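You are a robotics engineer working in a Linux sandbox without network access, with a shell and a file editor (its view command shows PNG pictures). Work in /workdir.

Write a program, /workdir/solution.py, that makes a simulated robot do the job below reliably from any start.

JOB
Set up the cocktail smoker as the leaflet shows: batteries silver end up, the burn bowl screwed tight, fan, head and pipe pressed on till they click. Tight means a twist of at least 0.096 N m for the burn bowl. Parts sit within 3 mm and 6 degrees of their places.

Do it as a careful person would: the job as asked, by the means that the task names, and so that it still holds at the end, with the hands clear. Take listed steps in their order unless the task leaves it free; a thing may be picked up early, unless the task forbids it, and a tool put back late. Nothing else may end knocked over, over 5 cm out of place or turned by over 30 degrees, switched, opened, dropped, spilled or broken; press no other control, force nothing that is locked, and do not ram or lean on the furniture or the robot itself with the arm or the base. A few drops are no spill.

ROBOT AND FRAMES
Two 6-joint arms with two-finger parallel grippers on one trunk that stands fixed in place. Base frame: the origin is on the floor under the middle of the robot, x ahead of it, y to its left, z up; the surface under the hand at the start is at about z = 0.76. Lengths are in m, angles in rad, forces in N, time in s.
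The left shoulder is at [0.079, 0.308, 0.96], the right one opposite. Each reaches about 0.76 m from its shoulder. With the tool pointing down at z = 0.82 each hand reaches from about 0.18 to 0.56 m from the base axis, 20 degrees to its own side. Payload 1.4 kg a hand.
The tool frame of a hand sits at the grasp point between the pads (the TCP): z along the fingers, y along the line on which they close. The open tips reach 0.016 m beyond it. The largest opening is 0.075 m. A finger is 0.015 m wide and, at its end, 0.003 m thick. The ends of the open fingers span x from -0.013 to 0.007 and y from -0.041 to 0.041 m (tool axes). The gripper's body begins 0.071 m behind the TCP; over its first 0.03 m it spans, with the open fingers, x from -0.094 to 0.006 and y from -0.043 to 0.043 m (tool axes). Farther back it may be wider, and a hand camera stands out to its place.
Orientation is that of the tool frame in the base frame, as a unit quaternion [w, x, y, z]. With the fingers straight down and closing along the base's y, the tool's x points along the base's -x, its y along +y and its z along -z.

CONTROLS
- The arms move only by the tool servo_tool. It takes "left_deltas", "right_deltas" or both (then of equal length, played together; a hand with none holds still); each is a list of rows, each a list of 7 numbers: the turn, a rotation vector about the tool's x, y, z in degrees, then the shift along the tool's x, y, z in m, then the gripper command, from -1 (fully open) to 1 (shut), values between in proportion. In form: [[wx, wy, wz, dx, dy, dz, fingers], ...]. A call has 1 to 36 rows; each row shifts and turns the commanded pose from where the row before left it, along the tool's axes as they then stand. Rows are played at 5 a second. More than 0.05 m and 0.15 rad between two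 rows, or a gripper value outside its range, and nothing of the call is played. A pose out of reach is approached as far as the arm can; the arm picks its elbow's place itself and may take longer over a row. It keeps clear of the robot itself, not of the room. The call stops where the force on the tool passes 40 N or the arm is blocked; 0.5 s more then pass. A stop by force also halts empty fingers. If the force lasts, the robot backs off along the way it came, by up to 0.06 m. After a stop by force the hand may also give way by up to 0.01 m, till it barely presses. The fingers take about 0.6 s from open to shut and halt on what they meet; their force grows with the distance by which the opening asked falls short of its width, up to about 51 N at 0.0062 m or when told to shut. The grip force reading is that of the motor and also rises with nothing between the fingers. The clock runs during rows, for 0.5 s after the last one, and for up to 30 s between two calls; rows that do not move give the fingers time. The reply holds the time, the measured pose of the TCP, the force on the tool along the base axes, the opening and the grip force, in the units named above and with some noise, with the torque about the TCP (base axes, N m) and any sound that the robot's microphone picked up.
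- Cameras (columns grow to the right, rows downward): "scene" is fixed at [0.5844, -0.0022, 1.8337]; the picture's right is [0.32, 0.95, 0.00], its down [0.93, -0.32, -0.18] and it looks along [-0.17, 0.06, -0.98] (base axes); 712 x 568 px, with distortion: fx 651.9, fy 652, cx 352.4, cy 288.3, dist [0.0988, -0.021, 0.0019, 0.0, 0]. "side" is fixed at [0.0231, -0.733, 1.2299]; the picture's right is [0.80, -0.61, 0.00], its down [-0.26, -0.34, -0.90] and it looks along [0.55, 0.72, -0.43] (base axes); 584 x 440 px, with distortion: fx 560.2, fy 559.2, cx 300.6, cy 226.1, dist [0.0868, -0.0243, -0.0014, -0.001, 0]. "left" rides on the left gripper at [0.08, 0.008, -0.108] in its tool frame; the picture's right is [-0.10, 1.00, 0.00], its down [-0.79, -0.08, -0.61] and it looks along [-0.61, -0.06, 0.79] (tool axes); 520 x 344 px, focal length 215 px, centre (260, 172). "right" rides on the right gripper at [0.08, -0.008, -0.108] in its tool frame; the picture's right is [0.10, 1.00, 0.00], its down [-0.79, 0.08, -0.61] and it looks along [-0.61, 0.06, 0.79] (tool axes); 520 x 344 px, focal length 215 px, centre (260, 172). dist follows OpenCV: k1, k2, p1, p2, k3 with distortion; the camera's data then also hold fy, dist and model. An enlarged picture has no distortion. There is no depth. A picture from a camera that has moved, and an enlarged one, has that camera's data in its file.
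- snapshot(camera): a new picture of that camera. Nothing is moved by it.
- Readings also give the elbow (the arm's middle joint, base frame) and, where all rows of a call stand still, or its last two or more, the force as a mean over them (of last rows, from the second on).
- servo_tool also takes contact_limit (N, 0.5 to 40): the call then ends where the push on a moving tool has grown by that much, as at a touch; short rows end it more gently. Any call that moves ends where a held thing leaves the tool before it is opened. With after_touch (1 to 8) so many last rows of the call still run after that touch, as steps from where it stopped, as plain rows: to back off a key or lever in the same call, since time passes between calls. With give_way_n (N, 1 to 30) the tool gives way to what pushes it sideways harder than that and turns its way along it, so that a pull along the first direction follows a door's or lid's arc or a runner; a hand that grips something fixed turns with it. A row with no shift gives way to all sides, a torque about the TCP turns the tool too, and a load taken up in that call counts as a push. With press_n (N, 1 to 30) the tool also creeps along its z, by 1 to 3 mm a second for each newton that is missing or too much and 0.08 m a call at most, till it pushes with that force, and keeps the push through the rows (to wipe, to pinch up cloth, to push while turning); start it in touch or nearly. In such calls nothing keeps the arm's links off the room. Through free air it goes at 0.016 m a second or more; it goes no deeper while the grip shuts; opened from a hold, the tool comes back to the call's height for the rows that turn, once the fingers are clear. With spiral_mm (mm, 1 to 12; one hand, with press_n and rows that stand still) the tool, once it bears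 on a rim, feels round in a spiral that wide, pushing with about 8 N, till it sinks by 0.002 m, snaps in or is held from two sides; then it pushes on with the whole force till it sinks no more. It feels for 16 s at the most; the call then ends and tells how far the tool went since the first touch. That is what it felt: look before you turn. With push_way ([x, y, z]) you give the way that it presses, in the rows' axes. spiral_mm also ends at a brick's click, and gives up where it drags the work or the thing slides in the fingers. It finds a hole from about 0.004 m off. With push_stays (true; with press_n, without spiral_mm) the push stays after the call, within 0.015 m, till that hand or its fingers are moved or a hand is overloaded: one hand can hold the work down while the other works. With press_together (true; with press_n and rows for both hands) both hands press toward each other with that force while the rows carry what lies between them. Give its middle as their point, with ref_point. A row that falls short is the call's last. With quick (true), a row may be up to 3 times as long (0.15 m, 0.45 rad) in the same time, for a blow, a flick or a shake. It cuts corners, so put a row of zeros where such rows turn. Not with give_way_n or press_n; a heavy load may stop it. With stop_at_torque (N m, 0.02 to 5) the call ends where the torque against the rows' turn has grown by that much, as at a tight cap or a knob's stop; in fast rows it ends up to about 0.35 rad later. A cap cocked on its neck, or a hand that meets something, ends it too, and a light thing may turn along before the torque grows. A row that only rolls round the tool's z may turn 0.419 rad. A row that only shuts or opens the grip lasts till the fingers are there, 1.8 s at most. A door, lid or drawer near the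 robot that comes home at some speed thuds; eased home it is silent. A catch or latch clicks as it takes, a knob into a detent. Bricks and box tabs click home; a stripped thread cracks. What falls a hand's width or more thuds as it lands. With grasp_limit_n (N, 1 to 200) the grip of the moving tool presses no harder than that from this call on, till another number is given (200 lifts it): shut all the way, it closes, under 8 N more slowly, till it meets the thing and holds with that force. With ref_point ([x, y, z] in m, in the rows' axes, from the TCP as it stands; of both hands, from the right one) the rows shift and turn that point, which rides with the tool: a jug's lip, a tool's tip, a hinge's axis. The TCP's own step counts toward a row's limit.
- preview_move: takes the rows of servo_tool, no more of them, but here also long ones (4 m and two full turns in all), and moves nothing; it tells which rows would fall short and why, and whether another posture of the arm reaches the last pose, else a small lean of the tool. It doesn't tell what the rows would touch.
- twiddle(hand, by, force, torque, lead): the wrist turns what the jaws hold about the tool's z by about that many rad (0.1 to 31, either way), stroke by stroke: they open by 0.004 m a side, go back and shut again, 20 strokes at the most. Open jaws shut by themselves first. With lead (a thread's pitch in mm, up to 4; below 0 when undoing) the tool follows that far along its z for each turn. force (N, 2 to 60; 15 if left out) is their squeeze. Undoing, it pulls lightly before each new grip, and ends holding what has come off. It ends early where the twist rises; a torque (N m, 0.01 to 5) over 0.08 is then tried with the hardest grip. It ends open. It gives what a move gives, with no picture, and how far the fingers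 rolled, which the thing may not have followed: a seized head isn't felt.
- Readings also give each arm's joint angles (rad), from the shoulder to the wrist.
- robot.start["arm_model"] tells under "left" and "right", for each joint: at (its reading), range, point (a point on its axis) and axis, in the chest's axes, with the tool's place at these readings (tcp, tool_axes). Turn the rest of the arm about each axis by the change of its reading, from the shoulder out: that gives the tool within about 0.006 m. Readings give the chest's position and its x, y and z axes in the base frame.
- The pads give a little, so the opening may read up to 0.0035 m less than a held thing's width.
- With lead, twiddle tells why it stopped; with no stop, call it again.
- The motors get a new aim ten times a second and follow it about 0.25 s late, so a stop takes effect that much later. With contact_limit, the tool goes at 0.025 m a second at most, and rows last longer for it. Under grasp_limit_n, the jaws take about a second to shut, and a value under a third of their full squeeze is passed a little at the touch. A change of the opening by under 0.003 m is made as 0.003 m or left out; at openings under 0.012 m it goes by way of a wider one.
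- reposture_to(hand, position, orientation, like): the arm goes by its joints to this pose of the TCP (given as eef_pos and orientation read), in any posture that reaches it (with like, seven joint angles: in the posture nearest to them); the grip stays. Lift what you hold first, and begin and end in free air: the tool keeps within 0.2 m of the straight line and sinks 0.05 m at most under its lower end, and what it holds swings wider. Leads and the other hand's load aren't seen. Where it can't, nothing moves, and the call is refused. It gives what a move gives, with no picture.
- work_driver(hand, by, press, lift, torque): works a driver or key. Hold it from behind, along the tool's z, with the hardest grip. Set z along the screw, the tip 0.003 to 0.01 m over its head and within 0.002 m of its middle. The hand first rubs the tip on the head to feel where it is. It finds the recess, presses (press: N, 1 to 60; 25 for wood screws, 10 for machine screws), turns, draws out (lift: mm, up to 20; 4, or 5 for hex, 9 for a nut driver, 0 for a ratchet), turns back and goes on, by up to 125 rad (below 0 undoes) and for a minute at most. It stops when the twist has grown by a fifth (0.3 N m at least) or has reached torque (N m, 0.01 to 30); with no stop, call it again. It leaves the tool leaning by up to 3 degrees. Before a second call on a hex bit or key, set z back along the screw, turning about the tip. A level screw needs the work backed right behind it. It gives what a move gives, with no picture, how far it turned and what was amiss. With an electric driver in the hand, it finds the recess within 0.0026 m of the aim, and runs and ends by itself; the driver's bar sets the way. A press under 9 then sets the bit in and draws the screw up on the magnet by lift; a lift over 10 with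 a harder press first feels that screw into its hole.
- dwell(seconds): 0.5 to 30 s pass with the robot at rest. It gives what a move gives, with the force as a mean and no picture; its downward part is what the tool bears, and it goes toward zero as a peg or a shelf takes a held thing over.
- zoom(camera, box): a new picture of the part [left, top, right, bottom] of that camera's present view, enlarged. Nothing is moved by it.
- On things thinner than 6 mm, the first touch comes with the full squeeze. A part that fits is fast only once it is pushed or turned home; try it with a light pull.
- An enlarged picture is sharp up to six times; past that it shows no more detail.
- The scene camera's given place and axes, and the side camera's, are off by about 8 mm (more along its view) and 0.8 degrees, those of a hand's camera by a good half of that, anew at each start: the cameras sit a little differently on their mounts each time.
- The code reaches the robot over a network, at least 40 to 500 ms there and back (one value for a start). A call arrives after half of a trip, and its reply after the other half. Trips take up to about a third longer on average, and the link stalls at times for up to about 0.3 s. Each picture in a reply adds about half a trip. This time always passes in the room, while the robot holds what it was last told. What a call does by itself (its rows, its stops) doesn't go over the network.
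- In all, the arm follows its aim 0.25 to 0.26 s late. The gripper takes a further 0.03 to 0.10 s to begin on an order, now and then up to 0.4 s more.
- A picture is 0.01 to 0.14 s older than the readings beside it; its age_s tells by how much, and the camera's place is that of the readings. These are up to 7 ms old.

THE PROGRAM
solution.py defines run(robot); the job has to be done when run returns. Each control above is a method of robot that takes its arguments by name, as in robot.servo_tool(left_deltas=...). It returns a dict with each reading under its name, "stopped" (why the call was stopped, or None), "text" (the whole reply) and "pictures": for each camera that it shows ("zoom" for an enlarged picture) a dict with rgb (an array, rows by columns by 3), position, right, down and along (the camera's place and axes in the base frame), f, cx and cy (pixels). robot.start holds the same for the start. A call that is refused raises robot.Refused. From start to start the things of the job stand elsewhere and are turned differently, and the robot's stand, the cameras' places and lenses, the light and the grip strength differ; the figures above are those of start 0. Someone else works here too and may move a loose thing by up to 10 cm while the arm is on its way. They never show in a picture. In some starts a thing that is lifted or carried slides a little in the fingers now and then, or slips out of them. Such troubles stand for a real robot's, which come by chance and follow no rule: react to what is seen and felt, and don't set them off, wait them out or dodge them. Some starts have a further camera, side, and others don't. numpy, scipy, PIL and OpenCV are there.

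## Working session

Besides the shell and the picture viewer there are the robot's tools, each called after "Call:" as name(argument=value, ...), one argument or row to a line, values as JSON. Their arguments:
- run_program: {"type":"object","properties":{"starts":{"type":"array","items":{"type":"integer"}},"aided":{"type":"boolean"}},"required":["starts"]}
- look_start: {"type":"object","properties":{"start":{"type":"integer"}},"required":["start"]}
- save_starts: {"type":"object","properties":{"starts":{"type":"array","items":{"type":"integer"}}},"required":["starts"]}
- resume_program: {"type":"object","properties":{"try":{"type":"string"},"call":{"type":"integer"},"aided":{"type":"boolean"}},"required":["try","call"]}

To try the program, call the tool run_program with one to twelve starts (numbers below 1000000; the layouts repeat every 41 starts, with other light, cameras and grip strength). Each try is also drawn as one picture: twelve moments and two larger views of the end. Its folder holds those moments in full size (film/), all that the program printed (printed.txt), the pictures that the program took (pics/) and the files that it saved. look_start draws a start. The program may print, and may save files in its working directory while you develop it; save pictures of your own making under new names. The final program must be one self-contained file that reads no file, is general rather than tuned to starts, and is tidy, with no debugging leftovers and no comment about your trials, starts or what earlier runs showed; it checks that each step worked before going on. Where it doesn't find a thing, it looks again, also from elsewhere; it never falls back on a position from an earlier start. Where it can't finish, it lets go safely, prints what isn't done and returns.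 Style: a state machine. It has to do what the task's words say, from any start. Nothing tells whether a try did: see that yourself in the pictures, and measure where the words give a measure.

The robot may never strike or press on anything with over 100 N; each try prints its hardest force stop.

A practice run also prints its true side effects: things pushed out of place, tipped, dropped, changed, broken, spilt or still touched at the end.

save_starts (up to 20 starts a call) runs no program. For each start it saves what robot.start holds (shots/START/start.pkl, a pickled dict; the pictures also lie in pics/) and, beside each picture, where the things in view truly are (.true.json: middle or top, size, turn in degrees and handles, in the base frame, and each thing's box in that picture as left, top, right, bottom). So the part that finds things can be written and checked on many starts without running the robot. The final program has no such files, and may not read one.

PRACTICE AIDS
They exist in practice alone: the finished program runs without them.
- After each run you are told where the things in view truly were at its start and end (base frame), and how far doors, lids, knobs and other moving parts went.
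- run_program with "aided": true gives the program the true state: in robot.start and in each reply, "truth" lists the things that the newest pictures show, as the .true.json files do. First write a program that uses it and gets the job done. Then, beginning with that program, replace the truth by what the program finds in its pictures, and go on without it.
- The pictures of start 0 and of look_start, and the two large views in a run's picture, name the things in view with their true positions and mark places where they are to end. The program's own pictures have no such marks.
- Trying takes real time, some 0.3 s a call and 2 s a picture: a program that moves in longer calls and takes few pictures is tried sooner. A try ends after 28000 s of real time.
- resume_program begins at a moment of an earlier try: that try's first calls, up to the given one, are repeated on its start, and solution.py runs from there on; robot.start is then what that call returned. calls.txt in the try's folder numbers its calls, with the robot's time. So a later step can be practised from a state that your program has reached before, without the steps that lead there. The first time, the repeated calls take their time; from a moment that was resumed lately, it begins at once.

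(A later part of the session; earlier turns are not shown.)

```bash
cd /workdir; cat src/sight.py src/match.py
```

```text
# ---------------------------------------------------------------- seeing

Search = namedtuple("Search", "span step grain least")
SEARCHES = {"board": Search(360, 6, 5, 0.5), "rack": Search(360, 8, 4, 0.55), "stand": Search(360, 8, 4, 0.5),
            "head": Search(360, 12, 3, 0.55), "fan": Search(36, 12, 1.5, 0.6), "bowl": Search(1, 1, 1.5, 0.55),
            "mould": Search(1, 1, 2, 0.6), "dome": Search(1, 1, 3, 0.45), "glass": Search(1, 1, 2, 0.42)}
BOARD_VIEWS = ((10, 0, 0.16, 0.17), (25, 30, 0.12, 0.15), (20, -40, 0.12, 0.16), (30, 0, 0.08, 0.14),
               (0, 0, 0.22, 0.14), (5, 25, 0.2, 0.2), (35, -20, 0.1, 0.19))


def standing(T, height=TABLE):
    return pose(rz(yaw_of(T)), [T[0, 3], T[1, 3], height])


def outer_points(name, T):
    return apply(T, np.vstack(SHAPES[name].bulk) * MM)


class Sight:
    """Takes pictures, finds the things in them, and calibrates the arms."""

    def __init__(self, link, room):
        self.link, self.room = link, room
        self.scene = Eye(link, "scene")
        self.sightings, self.fingers, self.trued = [], {}, {}

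    def overview(self, eye, count):
        """A camera's whole view, put together from count by count enlarged parts."""
        boxes = [np.r_[np.maximum(eye.frame * at / count - 4, 0), np.minimum(eye.frame * (at + 1) / count + 4, eye.frame)]
                 for at in corners(range(count), range(count))]
        return View(mosaic([eye.picture(box) for box in boxes]), eye.camera)

    def look(self, eye, points=None, margin=0.0):
        """A view from a camera, enlarged on the points if there are any."""
        box = None
        if points is not None:
            c = apply(inv(eye.camera), points)
            depth = np.maximum(c[:, 2:], 0.03)
            pixels, pad = eye.centre + eye.f * c[:, :2] / depth, eye.f * margin / depth.min()
            low, high = np.clip([pixels.min(0) - pad, pixels.max(0) + pad], 0, eye.frame)
            half = eye.frame / 2 * np.clip(((high - low) / eye.frame).max(), 1 / 6, 1)
            middle = np.clip((low + high) / 2, half, eye.frame - half)
            box = np.r_[middle - half, middle + half]
        view = View(eye.picture(box), eye.camera)
        view.blockers = list(self.room.bodies().values())
        return view

    def spot(self, view, shape, search, others):
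        """Best fit of a shape that stands anywhere on the table, clear of the other things."""
        reach = np.clip((view.eye[2] - TABLE) * (0.09 if search.span > 1 else 0.055), 0.03, 0.1)
        spots = corners(np.arange(0.26 + reach, 0.82, 2 * reach), np.arange(-0.55 + reach, 0.58, 2 * reach), [TABLE])
        spots = spots[view.inside(view.project(spots), -0.1 * view.size.max())]
        poses = [pose(rz(a), p) for a in np.radians(np.arange(0, search.span, search.step)) for p in spots]
        bulk, view.blockers = np.vstack(shape.bulk) * MM, others

        def free(T):
            shows = len(view.trace(shape, T).pixels) > 0.4 * len(view.trace(shape, T, -1000, blocked=False).pixels)
            return shows and self.room.clearance(apply(T, bulk), others) > -0.015

        found = sweep(view, shape, poses, 1.45 * reach, search.grain * MM, level=True, best=8, allowed=free)
        return best_fit([refine([view], shape, T, spread((0.3, 0.3, 6), (6, 6, 2)), 0.006, rounds=4) for T in found])

    def survey(self, view, names, riders):
        """Finds the named things in a view from above, holders together with their riders. Returns those found."""
        places, found = self.room.places, []
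        for name in names:
            carried = {rider: at for rider, at in HOLDERS.get(name, {}).items() if rider in riders}
            shape = SHAPES[name].joined(*((SHAPES[rider], at) for rider, at in carried.items()))
            others = [(SHAPES[other], T) for other, T in places.items()
                      if other in found or other not in (*names, *riders)]
            fit = self.spot(view, shape, SEARCHES[name], others)
            if fit.support > SEARCHES[name].least:
                found.append(name)
                places[name] = standing(fit.pose)
                places.update({rider: places[name] @ shift(*at) for rider, at in carried.items()})
                if name == "board":
                    places["leaflet"] = places[name]
        return found

    def vantage(self, arm, target, tilt, swing, back, up):
        """Tool pose that lies back from and above the target, or None if the arm can't be there."""
        heading = bearing(arm.hand, target) + np.radians(swing) * np.array([0.6, 1])
        T = pose(tool_axes(heading[1], np.radians(tilt)), target + up * UP - back * rz(heading[0])[:, 0])
        free = arm.slack(ik(arm.hand, T)) > 0.12 and self.room.gauge(arm, OPEN)(T) > 0.035
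        return T if free else None

    def fit_board(self, arm, reach):
        """The board as this hand's camera sees it, and the views taken."""
        shape, B = SHAPES["board"], self.room.places["board"]
        views = [self.look(arm)]
        rolls = np.radians(np.arange(-9, 10, 3)) if reach > 0.02 else [0.0]
        axis = unit(B[:3, 3] - views[0].eye)
        found = sweep(views[0], shape, [turned(B, rot(axis * a), B[:3, 3]) for a in rolls], reach, 2 * MM)
        B = best_fit([refine(views, shape, T, spread(4, 10), 0.008, rounds=4) for T in found] or
                     [Fit(B, None, 0, 0, 0)]).pose
        for xs, height in (((45, 120), 85), ((-115, -10), 25)):
            views.append(self.look(arm, apply(B, corners(xs, (-35, 35), (15, height)) * MM), 0.005))
        return refine(views, shape, B, spread(4, 10), 0.004), views

    def locate(self, views, name, T, reach, slack):
        """Fit of a thing that is within reach of the pose T and leans off it by about slack degrees."""
        shape = SHAPES[name]
        yaws = {"fan": (-9, 0, 9, 18), "head": (-8, -4, 0, 4, 8), "pipe": (-6, -3, 0, 3, 6)}.get(name, (0,))
        poses = [T @ pose(rz(a)) for a in np.radians(yaws)]
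        starts = [T] + [S for view in views[:2] for S in sweep(view, shape, poses, reach, 0.8 * MM, best=2)]
        cov = spread((slack, slack, 5), 4)
        return best_fit([refine(views, shape, S, cov, 0.002, rounds=4) for S in starts])

    def true_up(self, arm):
        """The change that puts this hand's camera right by what it sees of the board, or None if it sees too little."""
        known = self.trued.get(arm)
        if known is None or max(gap(known[0], arm.camera)) > 0.0005:
            fit, _ = self.fit_board(arm, 0.01)
            sound = fit.support > 0.5 and np.sqrt(np.diag(fit.cov)[3:]).max() < MM
            self.trued[arm] = arm.camera, self.room.places["board"] @ inv(fit.pose) if sound else None
        return self.trued[arm][1]

    def views_of(self, name, T, reach):
        """Close views of a thing near the pose T on the board, from each hand whose camera the board puts right."""
        views = []
        for arm in self.room.arms.values():
            change = self.true_up(arm)
            if change is not None:
                views.append(self.look(arm, outer_points(name, inv(change) @ T), reach))
                views[-1].camera = change @ arm.camera
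        return views

    def fit_fingers(self, arm, views):
        """Finds the camera's mount from views of the fingers, taken at the present opening."""
        shape, prior = finger_shape(arm.width), inv(arm.given_mount)
        for view in views:
            view.camera, view.blockers = np.eye(4), []
        cov = np.linalg.inv(adjoint(prior)) @ spread(0.6, 4) @ np.linalg.inv(adjoint(prior)).T
        starts = [moved(prior, np.array(by) * MM) for by in product((-5, 0, 5), repeat=3)]
        fit = best_fit([refine(views, shape, T, cov, 0.003, prior, 4) for T in starts])
        if fit.support > 0.45:
            self.fingers[arm.hand] = fit.pose, fit.cov + spread(0.1, 0.2)
        else:
            self.fingers[arm.hand] = prior, cov
        return fit

    def calibrate(self, arm):
        """Views the board from several sides to find the arm's joint offsets. Tells whether enough views fitted."""
        finger_views, count = [], 0
        arm.opening = 44.0
        for spec in BOARD_VIEWS:
            T = self.vantage(arm, apply(self.room.places["board"], [-0.03 * SIDE[arm.hand], 0, 0.03]), *spec)
            if count == 5 or T is None or not self.room.travel(arm, T, 0.04):
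                continue
            fit, views = self.fit_board(arm, 0.07 if count == 0 else 0.035 if count == 1 else 0.015)
            finger_views.append(self.look(arm, apply(arm.tool, corners((-25, 7), (-32, 32), (-25, 16)) * MM)))
            if fit.support > 0.6:
                count += 1
                self.sightings.append((arm, arm.joints - arm.offsets, inv(fit.pose) @ arm.camera))
                self.solve()
        self.fit_fingers(arm, finger_views)
        self.solve()
        return count >= 3

    def solve(self):
        """Joint offsets, camera mounts and board pose that explain all sightings of the board."""
        arms = list(self.room.arms.values())
        board = self.room.places["board"]
        priors = [self.fingers.get(arm.hand, (inv(arm.given_mount), spread(0.6, 4))) for arm in arms]
        weights = [np.linalg.cholesky(np.linalg.inv(cov)).T for _, cov in priors]

        def unpack(x):
            mounts = [inv(tool @ twist(m)) for (tool, _), m in zip(priors, x[15:].reshape(2, 6))]
            return board @ pose(rz(x[0]), [x[1], x[2], 0]), x[3:15].reshape(2, 6), mounts

        def misses(x):
            B, offsets, mounts = unpack(x)
            out = [x[:3] / [0.015, 0.015, 0.015], x[3:15] / 0.08, weights[0] @ x[15:21], weights[1] @ x[21:]]
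            for arm, q, camera in self.sightings:
                k = arms.index(arm)
                miss = untwist(inv(fk(arm.hand, q + offsets[k]) @ mounts[k]) @ B @ camera)
                out += [np.degrees(miss[:3]) / 0.2, miss[3:] / (0.7 * MM)]
            return np.concatenate(out)

        B, offsets, mounts = unpack(least_squares(misses, np.zeros(27), loss="soft_l1", f_scale=2, x_scale=0.01).x)
        for arm, offset, mount in zip(arms, offsets, mounts):
            arm.offsets, arm.mount = offset, mount
        change = B @ inv(board)
        self.scene.mount = change @ self.scene.mount
        self.room.places.update({name: change @ T for name, T in self.room.places.items()})


# ---------------------------------------------------------------- fitting edge models to pictures

Trace = namedtuple("Trace", "pixels normals slopes tints scale")
Fit = namedtuple("Fit", "pose cov support count misfit")


def camera_pose(picture):
    u, _, vt = np.linalg.svd(np.c_[picture["right"], picture["down"], picture["along"]])
    return pose(u @ vt, picture["position"])


class View:
    """A picture without distortion, the pose of its camera, and the shapes known to block it."""

    def __init__(self, picture, camera):
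        self.rgb = picture["rgb"].astype(np.float32)
        self.f, self.centre = picture["f"], np.array([picture["cx"], picture["cy"]]) - 0.5
        self.size = np.array(self.rgb.shape[1::-1])
        self.camera, self.blockers, self.maps = camera, [], {}

    @property
    def eye(self):
        return self.camera[:3, 3]

    def project(self, points):
        c = apply(inv(self.camera), points)
        return self.centre + self.f * c[..., :2] / np.maximum(c[..., 2:], 1e-3)

    def ray(self, pixel):
        return unit(self.camera[:3, :3] @ [*(pixel - self.centre) / self.f, 1])

    def inside(self, pixels, border=2):
        return ((pixels >= border) & (pixels <= self.size - 1 - border)).all(-1)

    def colours(self, pixels):
        flat = np.asarray(pixels, np.float32).reshape(len(pixels), -1, 2)
        got = cv2.remap(self.rgb, flat, None, cv2.INTER_LINEAR, borderMode=cv2.BORDER_REPLICATE)
        return got.reshape(*np.shape(pixels)[:-1], 3)

    def trace(self, shape, T, border=2, blocked=True):
        """Pixels and picture normals of the shape's visible edges, and how a twist of T shifts them."""
        points, normals, shows, tints = shape.outline(apply(inv(T), self.eye))
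        C = inv(self.camera) @ T
        c = apply(C, points)
        pixels = self.centre + self.f * c[:, :2] / np.maximum(c[:, 2:], 1e-3)
        shows &= (c[:, 2] > 0.02) & self.inside(pixels, border)
        for blocker, B in self.blockers if blocked else ():
            if blocker is not shape:
                shows[shows] = ~blocker.hides(apply(inv(B), self.eye), apply(inv(B) @ T, points[shows]), 0.3 * MM)
        points, normals, scale = points[shows], normals[shows], self.f / c[shows, 2]
        across = (normals @ C[:3, :3].T)[:, :2]
        slopes = np.c_[np.cross(points, normals), normals] * (scale / np.linalg.norm(across, axis=1))[:, None]
        return Trace(pixels[shows], unit(across), slopes, tints[shows], scale)

    def edges_near(self, trace, reach):
        """For each traced point, the offsets along its normal of the four best colour steps, and their weights."""
        steps = np.arange(-reach - 3, reach + 4)
        along = np.c_[-trace.normals[:, 1], trace.normals[:, 0]]
        line = trace.pixels[:, None] + steps[:, None] * trace.normals[:, None]
        colour = np.mean([self.colours(line + k * along[:, None]) for k in (-2, -1, 0, 1, 2)], 0)
        slope = ndimage.gaussian_filter1d(colour, 1.0, 1, order=1)
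        contrast = slope / (ndimage.gaussian_filter1d(colour, 2.0, 1) + 25)
        size, weight = np.linalg.norm(slope, axis=2), np.linalg.norm(contrast, axis=2)
        weight = weight ** 2 / (weight ** 2 + 0.04 ** 2) * (0.5 + 0.5 * weight / (weight + 0.15))
        weight *= np.where(dots(contrast, trace.tints[:, None]) > 0, 0.15, 1.0)
        a, b, c = size[:, 2:-4], size[:, 3:-3], size[:, 4:-2]
        weight = np.where((b > a) & (b >= c) & self.inside(line[:, 3:-3]), weight[:, 3:-3], 0)
        offset = steps[3:-3] + np.clip(0.5 * (a - c) / np.minimum(a - 2 * b + c, -1e-6), -0.5, 0.5)
        best = np.argsort(-weight, 1)[:, :4]
        return np.take_along_axis(offset, best, 1), np.take_along_axis(weight, best, 1)

    def responses(self, tint, shrink):
        """How well each place of the shrunk picture suits an edge of this tint, for each of 16 directions."""
        if (tint, shrink) not in self.maps:
            small = cv2.resize(self.rgb, None, fx=1 / shrink, fy=1 / shrink, interpolation=cv2.INTER_AREA)
            small = np.log(cv2.GaussianBlur(small, (0, 0), 0.7) + 25)
            gx, gy = (cv2.Sobel(small, cv2.CV_32F, *d) / 8 for d in ((1, 0), (0, 1)))
            if any(tint):
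                gx, gy = (-(g @ np.float32(unit(tint)))[..., None] for g in (gx, gy))
            total = (gx ** 2 + gy ** 2).sum(2)
            strength, maps = np.sqrt(total) / (np.sqrt(total) + 0.04), []
            for a in np.arange(16) * np.pi / 8:
                g = np.float32(np.cos(a)) * gx + np.float32(np.sin(a)) * gy
                power = ((np.maximum(g, 0) if any(tint) else g) ** 2).sum(2)
                fit = cv2.dilate((power / (total + 1e-9)) ** 3 * strength, np.ones((3, 3), np.uint8))
                maps.append(np.uint8(255 * cv2.GaussianBlur(fit, (0, 0), 1.0)))
            self.maps[tint, shrink] = np.array(maps)
        return self.maps[tint, shrink]


def sweep(view, shape, poses, reach, grain, level=False, best=4, allowed=None):
    """The best few distinct poses among those given, each slid by up to reach across the picture in steps of grain.

    With level they slide at their height, otherwise they swing round the camera.
    """
    found = []
    if not poses:
        return found
    scale = view.f / max(np.median([apply(inv(view.camera), T[:3, 3])[2] for T in poses]), 0.05)
    shrink = max(int(round(grain * scale)), 1)
    n = int(reach * scale / shrink) + 1
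    for T in poses:
        trace = view.trace(shape, T, -n * shrink, blocked=len(poses) < 30)
        if len(trace.pixels) < 12:
            continue
        cells = np.round((trace.pixels + 0.5) / shrink - 0.5).astype(int)
        bins = np.round(np.arctan2(trace.normals[:, 1], trace.normals[:, 0]) * 8 / np.pi).astype(int) % 16
        score = np.zeros((2 * n + 1, 2 * n + 1), np.int32)
        for (u, v), b, tint in zip(cells.tolist(), bins, trace.tints.tolist()):
            top, left = max(n - v, 0), max(n - u, 0)
            part = view.responses(tuple(tint), shrink)[b, v - n + top:max(v + n + 1, 0), u - n + left:max(u + n + 1, 0)]
            score[top:top + part.shape[0], left:left + part.shape[1]] += part
        middle = apply(T, np.mean(shape.box, 0))
        pixel = view.project(middle) if level else trace.pixels.mean(0)
        for _ in range(2):
            v, u = np.unravel_index(score.argmax(), score.shape)
            ray = view.ray(pixel + shrink * np.array([u - n, v - n]))
            if not level:
                found.append((score[v, u] / len(bins), turned(T, rot(np.cross(view.ray(pixel), ray)), view.eye)))
            elif ray[2] < -0.05:
                found.append((score[v, u] / len(bins), moved(T, view.eye + ray * (middle - view.eye)[2] / ray[2] - middle)))
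            score[max(v - 4, 0):v + 5, max(u - 4, 0):u + 5] = 0
    kept = []
    for _, T in sorted(found, key=lambda x: -x[0]):
        if len(kept) < best and all(gap(T, K)[0] > 3 * grain or gap(T, K)[1] > 0.2 for K in kept):
            if allowed is None or allowed(T):
                kept.append(T)
    return kept


def refine(views, shape, T, cov, reach, prior=None, rounds=3):
    """Pulls the pose T onto the edges in the views, within reach, under a prior pose of covariance cov."""
    prior, stiffness = T if prior is None else prior, np.linalg.inv(cov)
    for k in range(rounds):
        found = []
        for view in views:
            trace = view.trace(shape, T)
            if len(trace.pixels):
                span = max(reach * np.median(trace.scale) / 2 ** k, 3.0)
                offset, weight = view.edges_near(trace, int(min(span * 1.3, 45)) + 1)
                found.append((trace.slopes, offset, weight, np.full((len(offset), 1), span / 2)))
        if sum(len(f[0]) for f in found) < 12:
            return Fit(T, cov, 0.0, 0, 0.0)
        slopes, offsets, weights, widths = map(np.concatenate, zip(*found))
        drift, x = untwist(inv(prior) @ T), np.zeros(6)
        for step in range(12):
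            width = np.maximum(widths * 0.85 ** step, 0.8)
            likely = weights * np.exp(-0.5 * ((offsets - (slopes @ x)[:, None]) / width) ** 2)
            share = likely / (likely.sum(1, keepdims=True) + 0.08) / (2 * width) ** 2
            info = slopes.T @ (slopes * share.sum(1, keepdims=True))
            x = np.linalg.solve(info + stiffness, slopes.T @ (share * offsets).sum(1) - stiffness @ drift)
        T = T @ twist(x)
    support = (np.minimum(weights * 2, 1) * np.exp(-0.5 * ((offsets - (slopes @ x)[:, None]) / 1.2) ** 2)).max(1)
    drift = untwist(inv(prior) @ T)
    return Fit(T, np.linalg.inv(info + stiffness), support.mean(), len(support), np.sqrt(drift @ stiffness @ drift))


def best_fit(fits):
    return max(fits, key=lambda fit: fit.support, default=Fit(np.eye(4), np.eye(6), 0.0, 0, 0.0))


def mosaic(tiles):
    """One picture from enlarged parts of the same camera's view."""
    f = np.mean([tile["f"] for tile in tiles])
    spans = np.array([[(np.array(corner) - [t["cx"], t["cy"]]) * f / t["f"] for corner in ((0, 0), t["rgb"].shape[1::-1])]
                      for t in tiles])
    centre = -spans[:, 0].min(0)
    size = tuple(int(v) for v in spans[:, 1].max(0) + centre)
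    rgb = np.zeros((size[1], size[0], 3), np.uint8)
    for tile, span in zip(tiles, spans):
        k = f / tile["f"]
        warp = np.c_[k * np.eye(2), span[0] + centre + (k - 1) / 2]
        cv2.warpAffine(tile["rgb"], warp, size, rgb, cv2.INTER_LINEAR, cv2.BORDER_TRANSPARENT)
    return {"rgb": rgb, "f": f, "cx": centre[0], "cy": centre[1]}
```

```bash
cd /workdir; cat src/shape.py src/things.py
```

```text
# ---------------------------------------------------------------- edge models, built in millimetres

PLAIN, WARM, BLUE, GREY = (0, 0, 0), (1, 0, -1), (-1, 0, 1), (-1, -0.3, 0.3)
GOLD, LIGHT, SHADE = (0.4, 0.6, -1), (1, 0.5, -0.5), (-1, -0.8, -0.6)


def circle(r, count):
    """Points and outward normals round a circle."""
    a = (np.arange(count) + 0.5) / count * 2 * np.pi
    out = np.c_[np.cos(a), np.sin(a), 0 * a]
    return r * out, out


def oblong(a, b, corner, count):
    """Points and outward normals round a rectangle of half sides a, b; count per side and per corner."""
    points, normals = [], []
    for k, (u, v, n) in enumerate([(a, b, count[1]), (b, a, count[0])] * 2):
        along = ((np.arange(n) + 0.5) / n * 2 - 1) * (v - corner)
        arc = circle(1, 4 * count[2])[1][:count[2]]
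        at = np.vstack([np.c_[np.full(n, u), along, np.zeros(n)], [u - corner, v - corner, 0] + corner * arc])
        points.append(at @ rz(k * np.pi / 2).T)
        normals.append(np.vstack([np.tile([1.0, 0, 0], (n, 1)), arc]) @ rz(k * np.pi / 2).T)
    return np.vstack(points), np.vstack(normals)


def corners(*values):
    return np.array(list(product(*values)), float)


def hull(points):
    """Face planes, in metres, of the convex solid round points in millimetres."""
    return np.unique(np.round(ConvexHull(np.asarray(points) * MM).equations, 6), axis=0)


class Shape:
    """The edges that a camera can see of a thing, and the convex solids that make up its bulk.

    An edge's tint is the mix of log red, green and blue that is higher on its inner side than on its outer.
    """

    def __init__(self):
        self.edges, self.opaque, self.bulk = [], [], []

    def crease(self, points, outer, inner, mode, tint=PLAIN, fillet=0.0):
        """Edge between two faces. It counts where "any" face shows, "both" do, or one alone ("outline")."""
        outer, inner = (np.broadcast_to(unit(face), points.shape) for face in (outer, inner))
        tangent, middle = unit(np.cross(outer, inner)), outer + inner
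        core = points - fillet * middle / (1 + dots(outer, inner))[:, None]

        def seen(eye):
            ray = unit(eye - points)
            a, b = dots(outer, ray), dots(inner, ray)
            normal, outline = unit(np.cross(tangent, ray)), a * b < 0
            normal *= np.sign(dots(normal, np.where(outline[:, None], middle, outer - inner)))[:, None]
            shows = {"any": np.maximum(a, b) > 0.03, "both": np.minimum(a, b) > 0.05, "outline": outline}[mode]
            return core + fillet * np.where(outline[:, None], normal, unit(middle)), normal, shows

        self.edges.append((seen, tint))

    def rim(self, loop, at, slopes, mode, tint=PLAIN, fillet=0.0):
        """Level edge along a loop; slopes are its faces' normals, in degrees above the outward level."""
        points, out = loop
        self.crease(points + at, *(np.cos(s) * out + np.sin(s) * UP for s in np.radians(slopes)), mode, tint, fillet)

    def uprights(self, x, a, b, heights, tint, fillet=0.0):
        for sx, sy in product((1, -1), repeat=2):
            self.crease(corners([x + sx * a], [sy * b], heights), [sx, 0, 0], [0, sy, 0], "outline", tint, fillet)

    def wire(self, points, tangent, outward, tint=PLAIN):
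        """Edge that is always part of the outline."""
        def seen(eye):
            normal = unit(np.cross(tangent, eye - points))
            return points, normal * np.sign(normal @ outward)[:, None], np.ones(len(points), bool)

        self.edges.append((seen, tint))

    def lathe(self, x, r, z, tint=PLAIN, slope=0.0):
        """Outline of a turned surface about the upright at x, with radii r at heights z."""
        r, z, slope = (np.tile(v, 2) for v in np.broadcast_arrays(r, z, slope))
        side = np.repeat([1, -1], len(z) // 2)

        def seen(eye):
            c = (r - np.tan(slope) * (eye[2] - z)) / max(np.hypot(eye[0] - x, eye[1]), 1e-9)
            a = np.arctan2(eye[1], eye[0] - x) + side * np.arccos(np.clip(c, -1, 1))
            normal = np.c_[np.cos(a) * np.cos(slope), np.sin(a) * np.cos(slope), np.sin(slope)]
            return np.c_[x + r * np.cos(a), r * np.sin(a), z], normal, np.abs(c) < 0.97

        self.edges.append((seen, tint))

    def tube(self, line, r, count, tint):
        """Round tube along a polyline."""
        for a, b in zip(line, line[1:]):
            self.solid(np.vstack([end + corners(*[(-0.8 * r, 0.8 * r)] * 3) for end in (a, b)]), clear=True)
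        length = np.r_[0, np.cumsum(np.linalg.norm(np.diff(line, axis=0), axis=1))]
        centre = np.array([np.interp(np.linspace(1, length[-1] - 1, count), length, v) for v in line.T]).T
        centre, tangent = np.tile(centre, (2, 1)), np.tile(unit(np.gradient(centre, axis=0)), (2, 1))
        side = np.repeat([1, -1], count)[:, None]

        def seen(eye):
            ray = eye - centre
            across = ray - tangent * dots(ray, tangent)[:, None]
            c = np.minimum(r / np.linalg.norm(across, axis=1), 1)[:, None]
            normal = unit(across) * c + unit(np.cross(tangent, across)) * side * np.sqrt(1 - c * c)
            return centre + r * normal, normal, np.abs(dots(unit(ray), tangent)) < 0.93

        self.edges.append((seen, tint))

    def ball(self, centre, r, count):
        def seen(eye):
            w = unit(eye - centre)
            u = unit(np.cross(w, [0.3, 0.5, 0.1]))
            c = r / np.linalg.norm(eye - centre)
            normal = circle(1, count)[0] @ [u, np.cross(w, u), w] * np.sqrt(1 - c * c) + c * w
            return centre + r * normal, normal, np.ones(count, bool)

        self.edges.append((seen, PLAIN))
        self.solid(centre + r * np.vstack([circle(np.cos(a), 12)[0] + np.sin(a) * UP for a in np.linspace(-1.4, 1.4, 7)]))

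    def solid(self, points, clear=False):
        """Convex bulk round the points; it hides what lies behind it unless it is clear."""
        self.bulk.append(np.asarray(points, float))
        if not clear:
            self.opaque.append(hull(points))

    def prism(self, points, at, z0, z1, clear=False):
        self.solid(np.vstack([points + [*at, z0], points + [*at, z1]]), clear)

    def plate(self, a, b, corner, height, fillet, count):
        """Wooden plate with round corners."""
        loop = oblong(a, b, corner, count)
        self.rim(loop, (0, 0, height), (0, 90), "outline", WARM, fillet)
        self.rim(loop, (0, 0, 0), (0, -90), "outline", WARM, fillet)
        self.prism(oblong(a - 1, b - 1, corner, (2, 2, 2))[0], (0, 0), 2, height - 1.5)

    def boss(self, x, r, z0, z1, tint, count=28):
        """Upright cylinder that stands on a face."""
        self.lathe(x, r, np.linspace(z0 + 1, z1 - 1, 10), tint)
        self.rim(circle(r, count), (x, 0, z1), (0, 90), "outline", tint)
        self.rim(circle(r, count), (x, 0, z1), (0, 90), "both")
        self.rim(circle(r, count), (x, 0, z0), (0, 90), "both", tint)
        self.prism(circle(r, 16)[0], (x, 0), z0, z1)

    def joined(self, *others):
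        """This shape together with others, each given with the shift of its origin."""
        whole = Shape()
        for shape, at in ((self, (0, 0, 0)), *others):
            at = np.array(at, float)

            def carry(seen, at=at):
                def carried(eye):
                    points, normals, shows = seen(eye - at)
                    return points + at, normals, shows
                return carried

            whole.edges += [(carry(seen), tint) for seen, tint in shape.edges]
            whole.opaque += [np.c_[p[:, :3], p[:, 3] - p[:, :3] @ at * MM] for p in shape.opaque]
            whole.bulk += [points + at for points in shape.bulk]
        return whole

    @cached_property
    def box(self):
        """Lowest and highest corner in metres."""
        return np.vstack(self.bulk).min(0) * MM, np.vstack(self.bulk).max(0) * MM

    @cached_property
    def hulls(self):
        return [hull(points) for points in self.bulk]

    def distance(self, points, most):
        """How near the points come to the bulk, up to most."""
        points = points[np.maximum(self.box[0] - points, points - self.box[1]).max(1) < most]
        if len(points):
            most = min(most, *((points @ planes[:, :3].T + planes[:, 3]).max(1).min() for planes in self.hulls))
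        return most

    def hides(self, eye, points, margin):
        hidden = np.zeros(len(points), bool)
        for planes in self.opaque:
            start = planes[:, :3] @ eye + planes[:, 3] - margin
            rate = (points - eye) @ planes[:, :3].T
            t = -start / np.where(np.abs(rate) < 1e-12, 1e-12, rate)
            hidden |= np.where(rate < 0, t, 0).max(1) < np.where(rate >= 0, t, 1).min(1).clip(None, 1)
        return hidden

    def outline(self, eye):
        """Edge points in metres, their normals across the line of sight, whether each shows, and their tints."""
        parts = [seen(eye / MM) for seen, _ in self.edges]
        points, normals, shows = (np.concatenate(x) for x in zip(*parts))
        shows[shows] = ~self.hides(eye, points[shows] * MM, -0.4 * MM)
        tints = np.repeat([tint for _, tint in self.edges], [len(part[0]) for part in parts], axis=0)
        return points * MM, normals, shows, tints


# ---------------------------------------------------------------- the things; origins lie in the middle of the foot

UNIT_X, UNIT_TOP, RING_X, DECK, MOTOR_X, MOTOR_TOP = 82, 73.7, -62, 18.6, 94, 80.5
CELL_X, CELL_Y, SOCKET_X, STUD_X, LID = 62.6, 10.2, -24.5, 18, 29.3
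RACK_TOP, LEG_X, BAR_Z, SHORT_LEG = 14, 61, 78, 34


def board_shape():
    s = Shape()
    s.plate(135, 72, 18, DECK, 3, (30, 16, 4))
    s.rim(oblong(38.1, 27.2, 2.5, (18, 13, 0)), (UNIT_X, 0, DECK), (0, 90), "both", GREY)
    s.uprights(UNIT_X, 38.1, 27.2, np.linspace(DECK + 3, UNIT_TOP - 3, 16), GREY, 2)
    s.prism(corners((-37.6, 37.6), (-26.8, 26.8), [0]), (UNIT_X, 0), 0, UNIT_TOP - 0.4)
    for r, out, count in ((51.1, 0, 60), (25.5, 180, 40)):
        s.rim(circle(r, count), (RING_X, 0, DECK), (out, 90), "both", GREY)
        s.rim(circle(r, count), (RING_X, 0, 25.1), (out, 90), "outline", GREY, 3.5)
    return s


def works_shape():
    """What shows of the motor unit's top until the head is on."""
    s = Shape()
    s.rim(oblong(38.1, 27.2, 2.5, (18, 13, 0)), (UNIT_X, 0, UNIT_TOP), (0, 90), "outline", GREY, 2)
    s.rim(oblong(31.8, 20.2, 1, (18, 13, 0)), (UNIT_X, 0, 79.5), (20, 90), "outline", GREY)
    for xs, ys in (((-33, 33), (19.5, 22)), ((-33, 33), (-22, -19.5)), ((30.5, 33), (-22, 22)), ((-33, -30.5), (-22, 22))):
        s.prism(corners(xs, ys, [0]), (UNIT_X, 0), 70, 78.8)
    s.rim(circle(9.1, 28), (MOTOR_X, 0, MOTOR_TOP), (0, 90), "any")
    s.lathe(MOTOR_X, 2.47, np.linspace(82, 89, 5))
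    s.prism(circle(2.5, 8)[0], (MOTOR_X, 0), 70, 90.5)
    for y in (CELL_Y, -CELL_Y):
        s.rim(circle(9.6, 20), (CELL_X, y, 76.4), (0, 90), "any", (1, 1, 1))
    return s


def rack_shape():
    s = Shape()
    s.plate(80, 26, 8, RACK_TOP, 2.5, (24, 8, 2))
    for x in (-52, 0):
        s.rim(circle(10.5, 16), (x, 0, 28), (0, 90), "any")
        s.prism(circle(10, 12)[0], (x, 0), RACK_TOP, 28)
    return s


def stand_shape():
    """The pipe's holder, in the pipe's axes."""
    s = Shape()
    s.plate(86, 28, 8, RACK_TOP, 2.5, (24, 8, 2))
    for x, top in ((LEG_X, 28), (-LEG_X, 28 + SHORT_LEG)):
        s.lathe(x, 8.6, np.arange(RACK_TOP + 2, top, 4))
        s.prism(circle(8.6, 12)[0], (x, 0), RACK_TOP, top)
    return s


def battery_shape():
    s = Shape()
    s.lathe(0, 7.1, np.linspace(2, 32, 18), BLUE)
    s.lathe(0, 7.1, np.linspace(34.5, 47, 8))
    s.rim(circle(7.1, 24), (0, 0, 33.4), (-5, 5), "both", WARM)
    s.rim(circle(7.1, 24), (0, 0, 48.2), (0, 90), "any", fillet=0.1)
    s.rim(circle(7.1, 24), (0, 0, 0), (0, -90), "outline", BLUE, 0.3)
    s.rim(circle(2.4, 10), (0, 0, 50.1), (0, 90), "outline", fillet=0.3)
    s.prism(circle(7.1, 16)[0], (0, 0), 0, 48.2)
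    return s


def pellet_shape():
    s = Shape()
    s.lathe(0, 7.55, np.linspace(2, 28, 16))
    s.rim(circle(7.55, 28), (0, 0, 29.7), (0, 90), "outline", fillet=1.3)
    s.rim(circle(7.55, 28), (0, 0, 0), (0, -90), "outline", fillet=1.3)
    s.prism(circle(7.2, 16)[0], (0, 0), 0.5, 29.5)
    return s


def fan_shape():
    s = Shape()
    s.rim(circle(16, 44), (0, 0, 0), (0, -90), "outline", WARM, 0.3)
    s.rim(circle(16, 44), (0, 0, 2), (0, 90), "outline", WARM, 0.3)
    s.rim(circle(5, 22), (0, 0, 13.8), (0, 90), "outline", LIGHT, 0.5)
    s.prism(circle(16, 20)[0], (0, 0), 0, 2)
    s.prism(circle(4.7, 10)[0], (0, 0), 0, 13.5)
    turns = np.array([rz(k * np.pi / 5) for k in range(10)])

    def all_round(points):
        return np.vstack([np.broadcast_to(points, (4, 3)) @ R.T for R in turns])

    for side in (1, -1):
        top, end = corners(np.linspace(7.5, 15, 4), [0.69 * side], [12.8]), corners([16.1], [0.69 * side], (3.5, 6, 9, 11.5))
        s.crease(all_round(top), all_round([0, side, 0]), UP, "any", LIGHT)
        s.crease(all_round(end), all_round([1, 0, 0]), all_round([0, side, 0]), "outline")
    for R in turns:
        s.prism(corners((0, 16.1), (-0.69, 0.69), [0]) @ R.T, (0, 0), 0, 12.8)
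    return s


def head_shape():
    s = Shape()
    s.rim(oblong(38, 27, 1, (20, 14, 0)), (0, 0, 0), (0, -90), "outline", GREY)
    s.uprights(0, 38, 27, np.linspace(2, 23, 8), GREY)
    s.rim(oblong(36.9, 26.1, 3, (20, 14, 0)), (0, 0, LID), (0, 90), "outline", GREY, 3.3)
    s.solid(np.vstack([corners((-38, 38), (-27, 27), (0, 24)), corners((-34, 34), (-23, 23), [LID - 0.3])]))
    s.boss(SOCKET_X, 9, LID, 44.8, WARM)
    s.lathe(STUD_X, 4.8, np.linspace(LID + 1, 35.5, 4), GOLD)
    s.rim(circle(4.05, 16), (STUD_X, 0, 38.1), (30, 90), "outline", GOLD)
    s.rim(circle(4.8, 16), (STUD_X, 0, LID), (0, 90), "both", GOLD)
    s.prism(circle(4.2, 12)[0], (STUD_X, 0), LID, 38.1)
    return s


def bowl_shape():
    s = Shape()
    s.lathe(0, 13.45, np.linspace(13, 25, 12), GOLD)
    s.lathe(0, np.linspace(10.1, 11.2, 6), np.linspace(1, 10.5, 6), GOLD)
    s.rim(circle(13.45, 36), (0, 0, 26.1), (0, 90), "outline", GOLD)
    s.rim(circle(13.45, 18), (0, 0, 26.1), (0, 90), "both")
    s.rim(circle(13.45, 36), (0, 0, 11.8), (0, -90), "outline")
    s.rim(circle(10.05, 28), (0, 0, 0), (0, -90), "outline", GOLD)
    s.rim(circle(11.1, 32), (0, 0, 26.1), (135, 90), "any")
    s.prism(circle(13.45, 18)[0], (0, 0), 11.8, 26.1)
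    s.prism(circle(10, 14)[0], (0, 0), 0, 11.8)
    return s


def pipe_shape():
    s = Shape()
    a = np.linspace(0, np.pi / 2, 7)
    bend = np.c_[LEG_X - 20 + 20 * np.cos(a), 0 * a, BAR_Z - 20 + 20 * np.sin(a)]
    s.tube(np.vstack([[LEG_X, 0, 0], bend, bend[::-1] * [-1, 1, 1], [-LEG_X, 0, SHORT_LEG]]), 4.95, 80, WARM)
    for x, z in ((LEG_X, 0), (-LEG_X, SHORT_LEG)):
        s.rim(circle(4.95, 12), (x, 0, z), (0, -90), "outline", WARM, 0.5)
    return s


def glass_shape():
    s = Shape()
    s.rim(circle(29.1, 48), (0, 0, 64), (0, 90), "any", SHADE)
    s.rim(circle(27, 48), (0, 0, 64), (180, 90), "any", SHADE)
    s.lathe(0, np.linspace(25.6, 28.9, 16), np.linspace(3, 61, 16), slope=-0.058)
    s.rim(circle(25.4, 30), (0, 0, 0), (-4, -90), "outline")
    s.solid(np.vstack([circle(25.4, 16)[0], circle(29.1, 16)[0] + 64 * UP]), clear=True)
    return s


def ice_shape():
    s = Shape()
    s.ball(20 * UP, 20, 48)
    return s


def mould_shape():
    s = Shape()
    s.rim(circle(22, 40), (0, 0, 9.8), (0, 90), "outline", BLUE)
    s.rim(circle(22, 40), (0, 0, 9.8), (0, 90), "both")
    s.rim(circle(22, 40), (0, 0, 0), (0, -90), "outline", BLUE)
    s.lathe(0, 22, np.linspace(1, 9, 4), BLUE)
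    s.prism(circle(22, 20)[0], (0, 0), 0, 9.8)
    return s


def dome_shape():
    s = Shape()
    a = np.linspace(0.08, 1.25, 12)
    r, z = 54.8 * np.cos(a), 65.5 + 47 * np.sin(a)
    s.lathe(0, 54.8, np.linspace(3, 65, 14))
    s.lathe(0, r, z, slope=np.arctan2(54.8 * np.sin(a), 47 * np.cos(a)))
    s.rim(circle(54.8, 40), (0, 0, 0), (0, -90), "outline")
    s.boss(0, 12, 110, 130, WARM)
    s.rim(circle(7.2, 20), (0, 0, 130), (135, 90), "any")
    s.solid(np.vstack([circle(55, 16)[0]] + [circle(u, 16)[0] + v * UP for u, v in zip(r[::3], z[::3])]), clear=True)
    return s


def leaflet_shape():
    """Only its bulk, in the board's axes: it stands behind the board like a tent."""
    s = Shape()
    s.solid(np.vstack([corners((-222, 224), (92, 250), [0]), corners((-222, 224), (155, 190), [295])]))
    return s


def finger_shape(width):
    """The outlines of both fingers as the hand's own camera sees them, in tool axes."""
    s = Shape()
    outer = np.array([[6, 1.61, 14.8], [6.45, 6.22, -12.75], [6.9, 8.6, -19.6], [7.45, 17.9, -42.6]])
    inner = np.array([[-8.1, 0, 14.8], [-17.5, 0, 4.7], [-29, 0, -12.6], [-59.2, 2.8, -42.6]])
    for side in (1, -1):
        for line, out in ((outer, side), (inner, -side)):
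            line = (line + [0, width / 2, 0]) * [1, side, 1]
            for a, b in zip(line, line[1:]):
                s.wire(np.linspace(a, b, 10)[1:-1], b - a, [0, out, 0])
        s.wire(corners([4.5], side * (width / 2 + np.array([0.4, 0.8, 1.2])), [15.8]), [0, 1, 0], [0.5, 0, 1])
    return s


def hand_blocks(width):
    """Corners of the blocks that make up a gripper opened to width: fingers, body, motor, camera and its stalk."""
    sections = [corners((back, 6.5), (0, thick), [z]) for z, back, thick in
                ((16, -6, 2), (5, -17, 3.5), (-13, -29, 6.3), (-43, -59, 18), (-66, -90, 30))]
    blocks = [(np.stack([a, b], 1).reshape(8, 3) + [0, width / 2, 0]) * [1, side, 1]
              for side in (1, -1) for a, b in zip(sections, sections[1:])]
    return blocks + [corners((-94, 8), (-48, 48), (-66, -104)), corners((-90, -8), (-38, 38), (-104, -205)),
                     corners((76, 106), (-24, 24), (-102, -136)), corners((-10, 80), (-12, 12), (-112, -132))]


@lru_cache(None)
def hand_shape(width):
    s = Shape()
    for block in hand_blocks(width):
        s.solid(block, clear=block[:, 0].max() > 50)
    return s


SHAPES = {"board": board_shape().joined((works_shape(), (0, 0, 0))), "rack": rack_shape(), "stand": stand_shape(),
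          "first battery": battery_shape(), "second battery": battery_shape(), "pellet": pellet_shape(),
          "fan": fan_shape(), "head": head_shape(), "bowl": bowl_shape(), "pipe": pipe_shape(),
          "glass": glass_shape(), "ice": ice_shape(), "mould": mould_shape(), "dome": dome_shape(),
          "leaflet": leaflet_shape()}
HOLDERS = {"rack": {"first battery": (-52, 0, RACK_TOP), "second battery": (0, 0, RACK_TOP), "pellet": (52, 0, RACK_TOP)},
           "stand": {"pipe": (0, 0, RACK_TOP)}, "mould": {"ice": (0, 0, 3)}}
```

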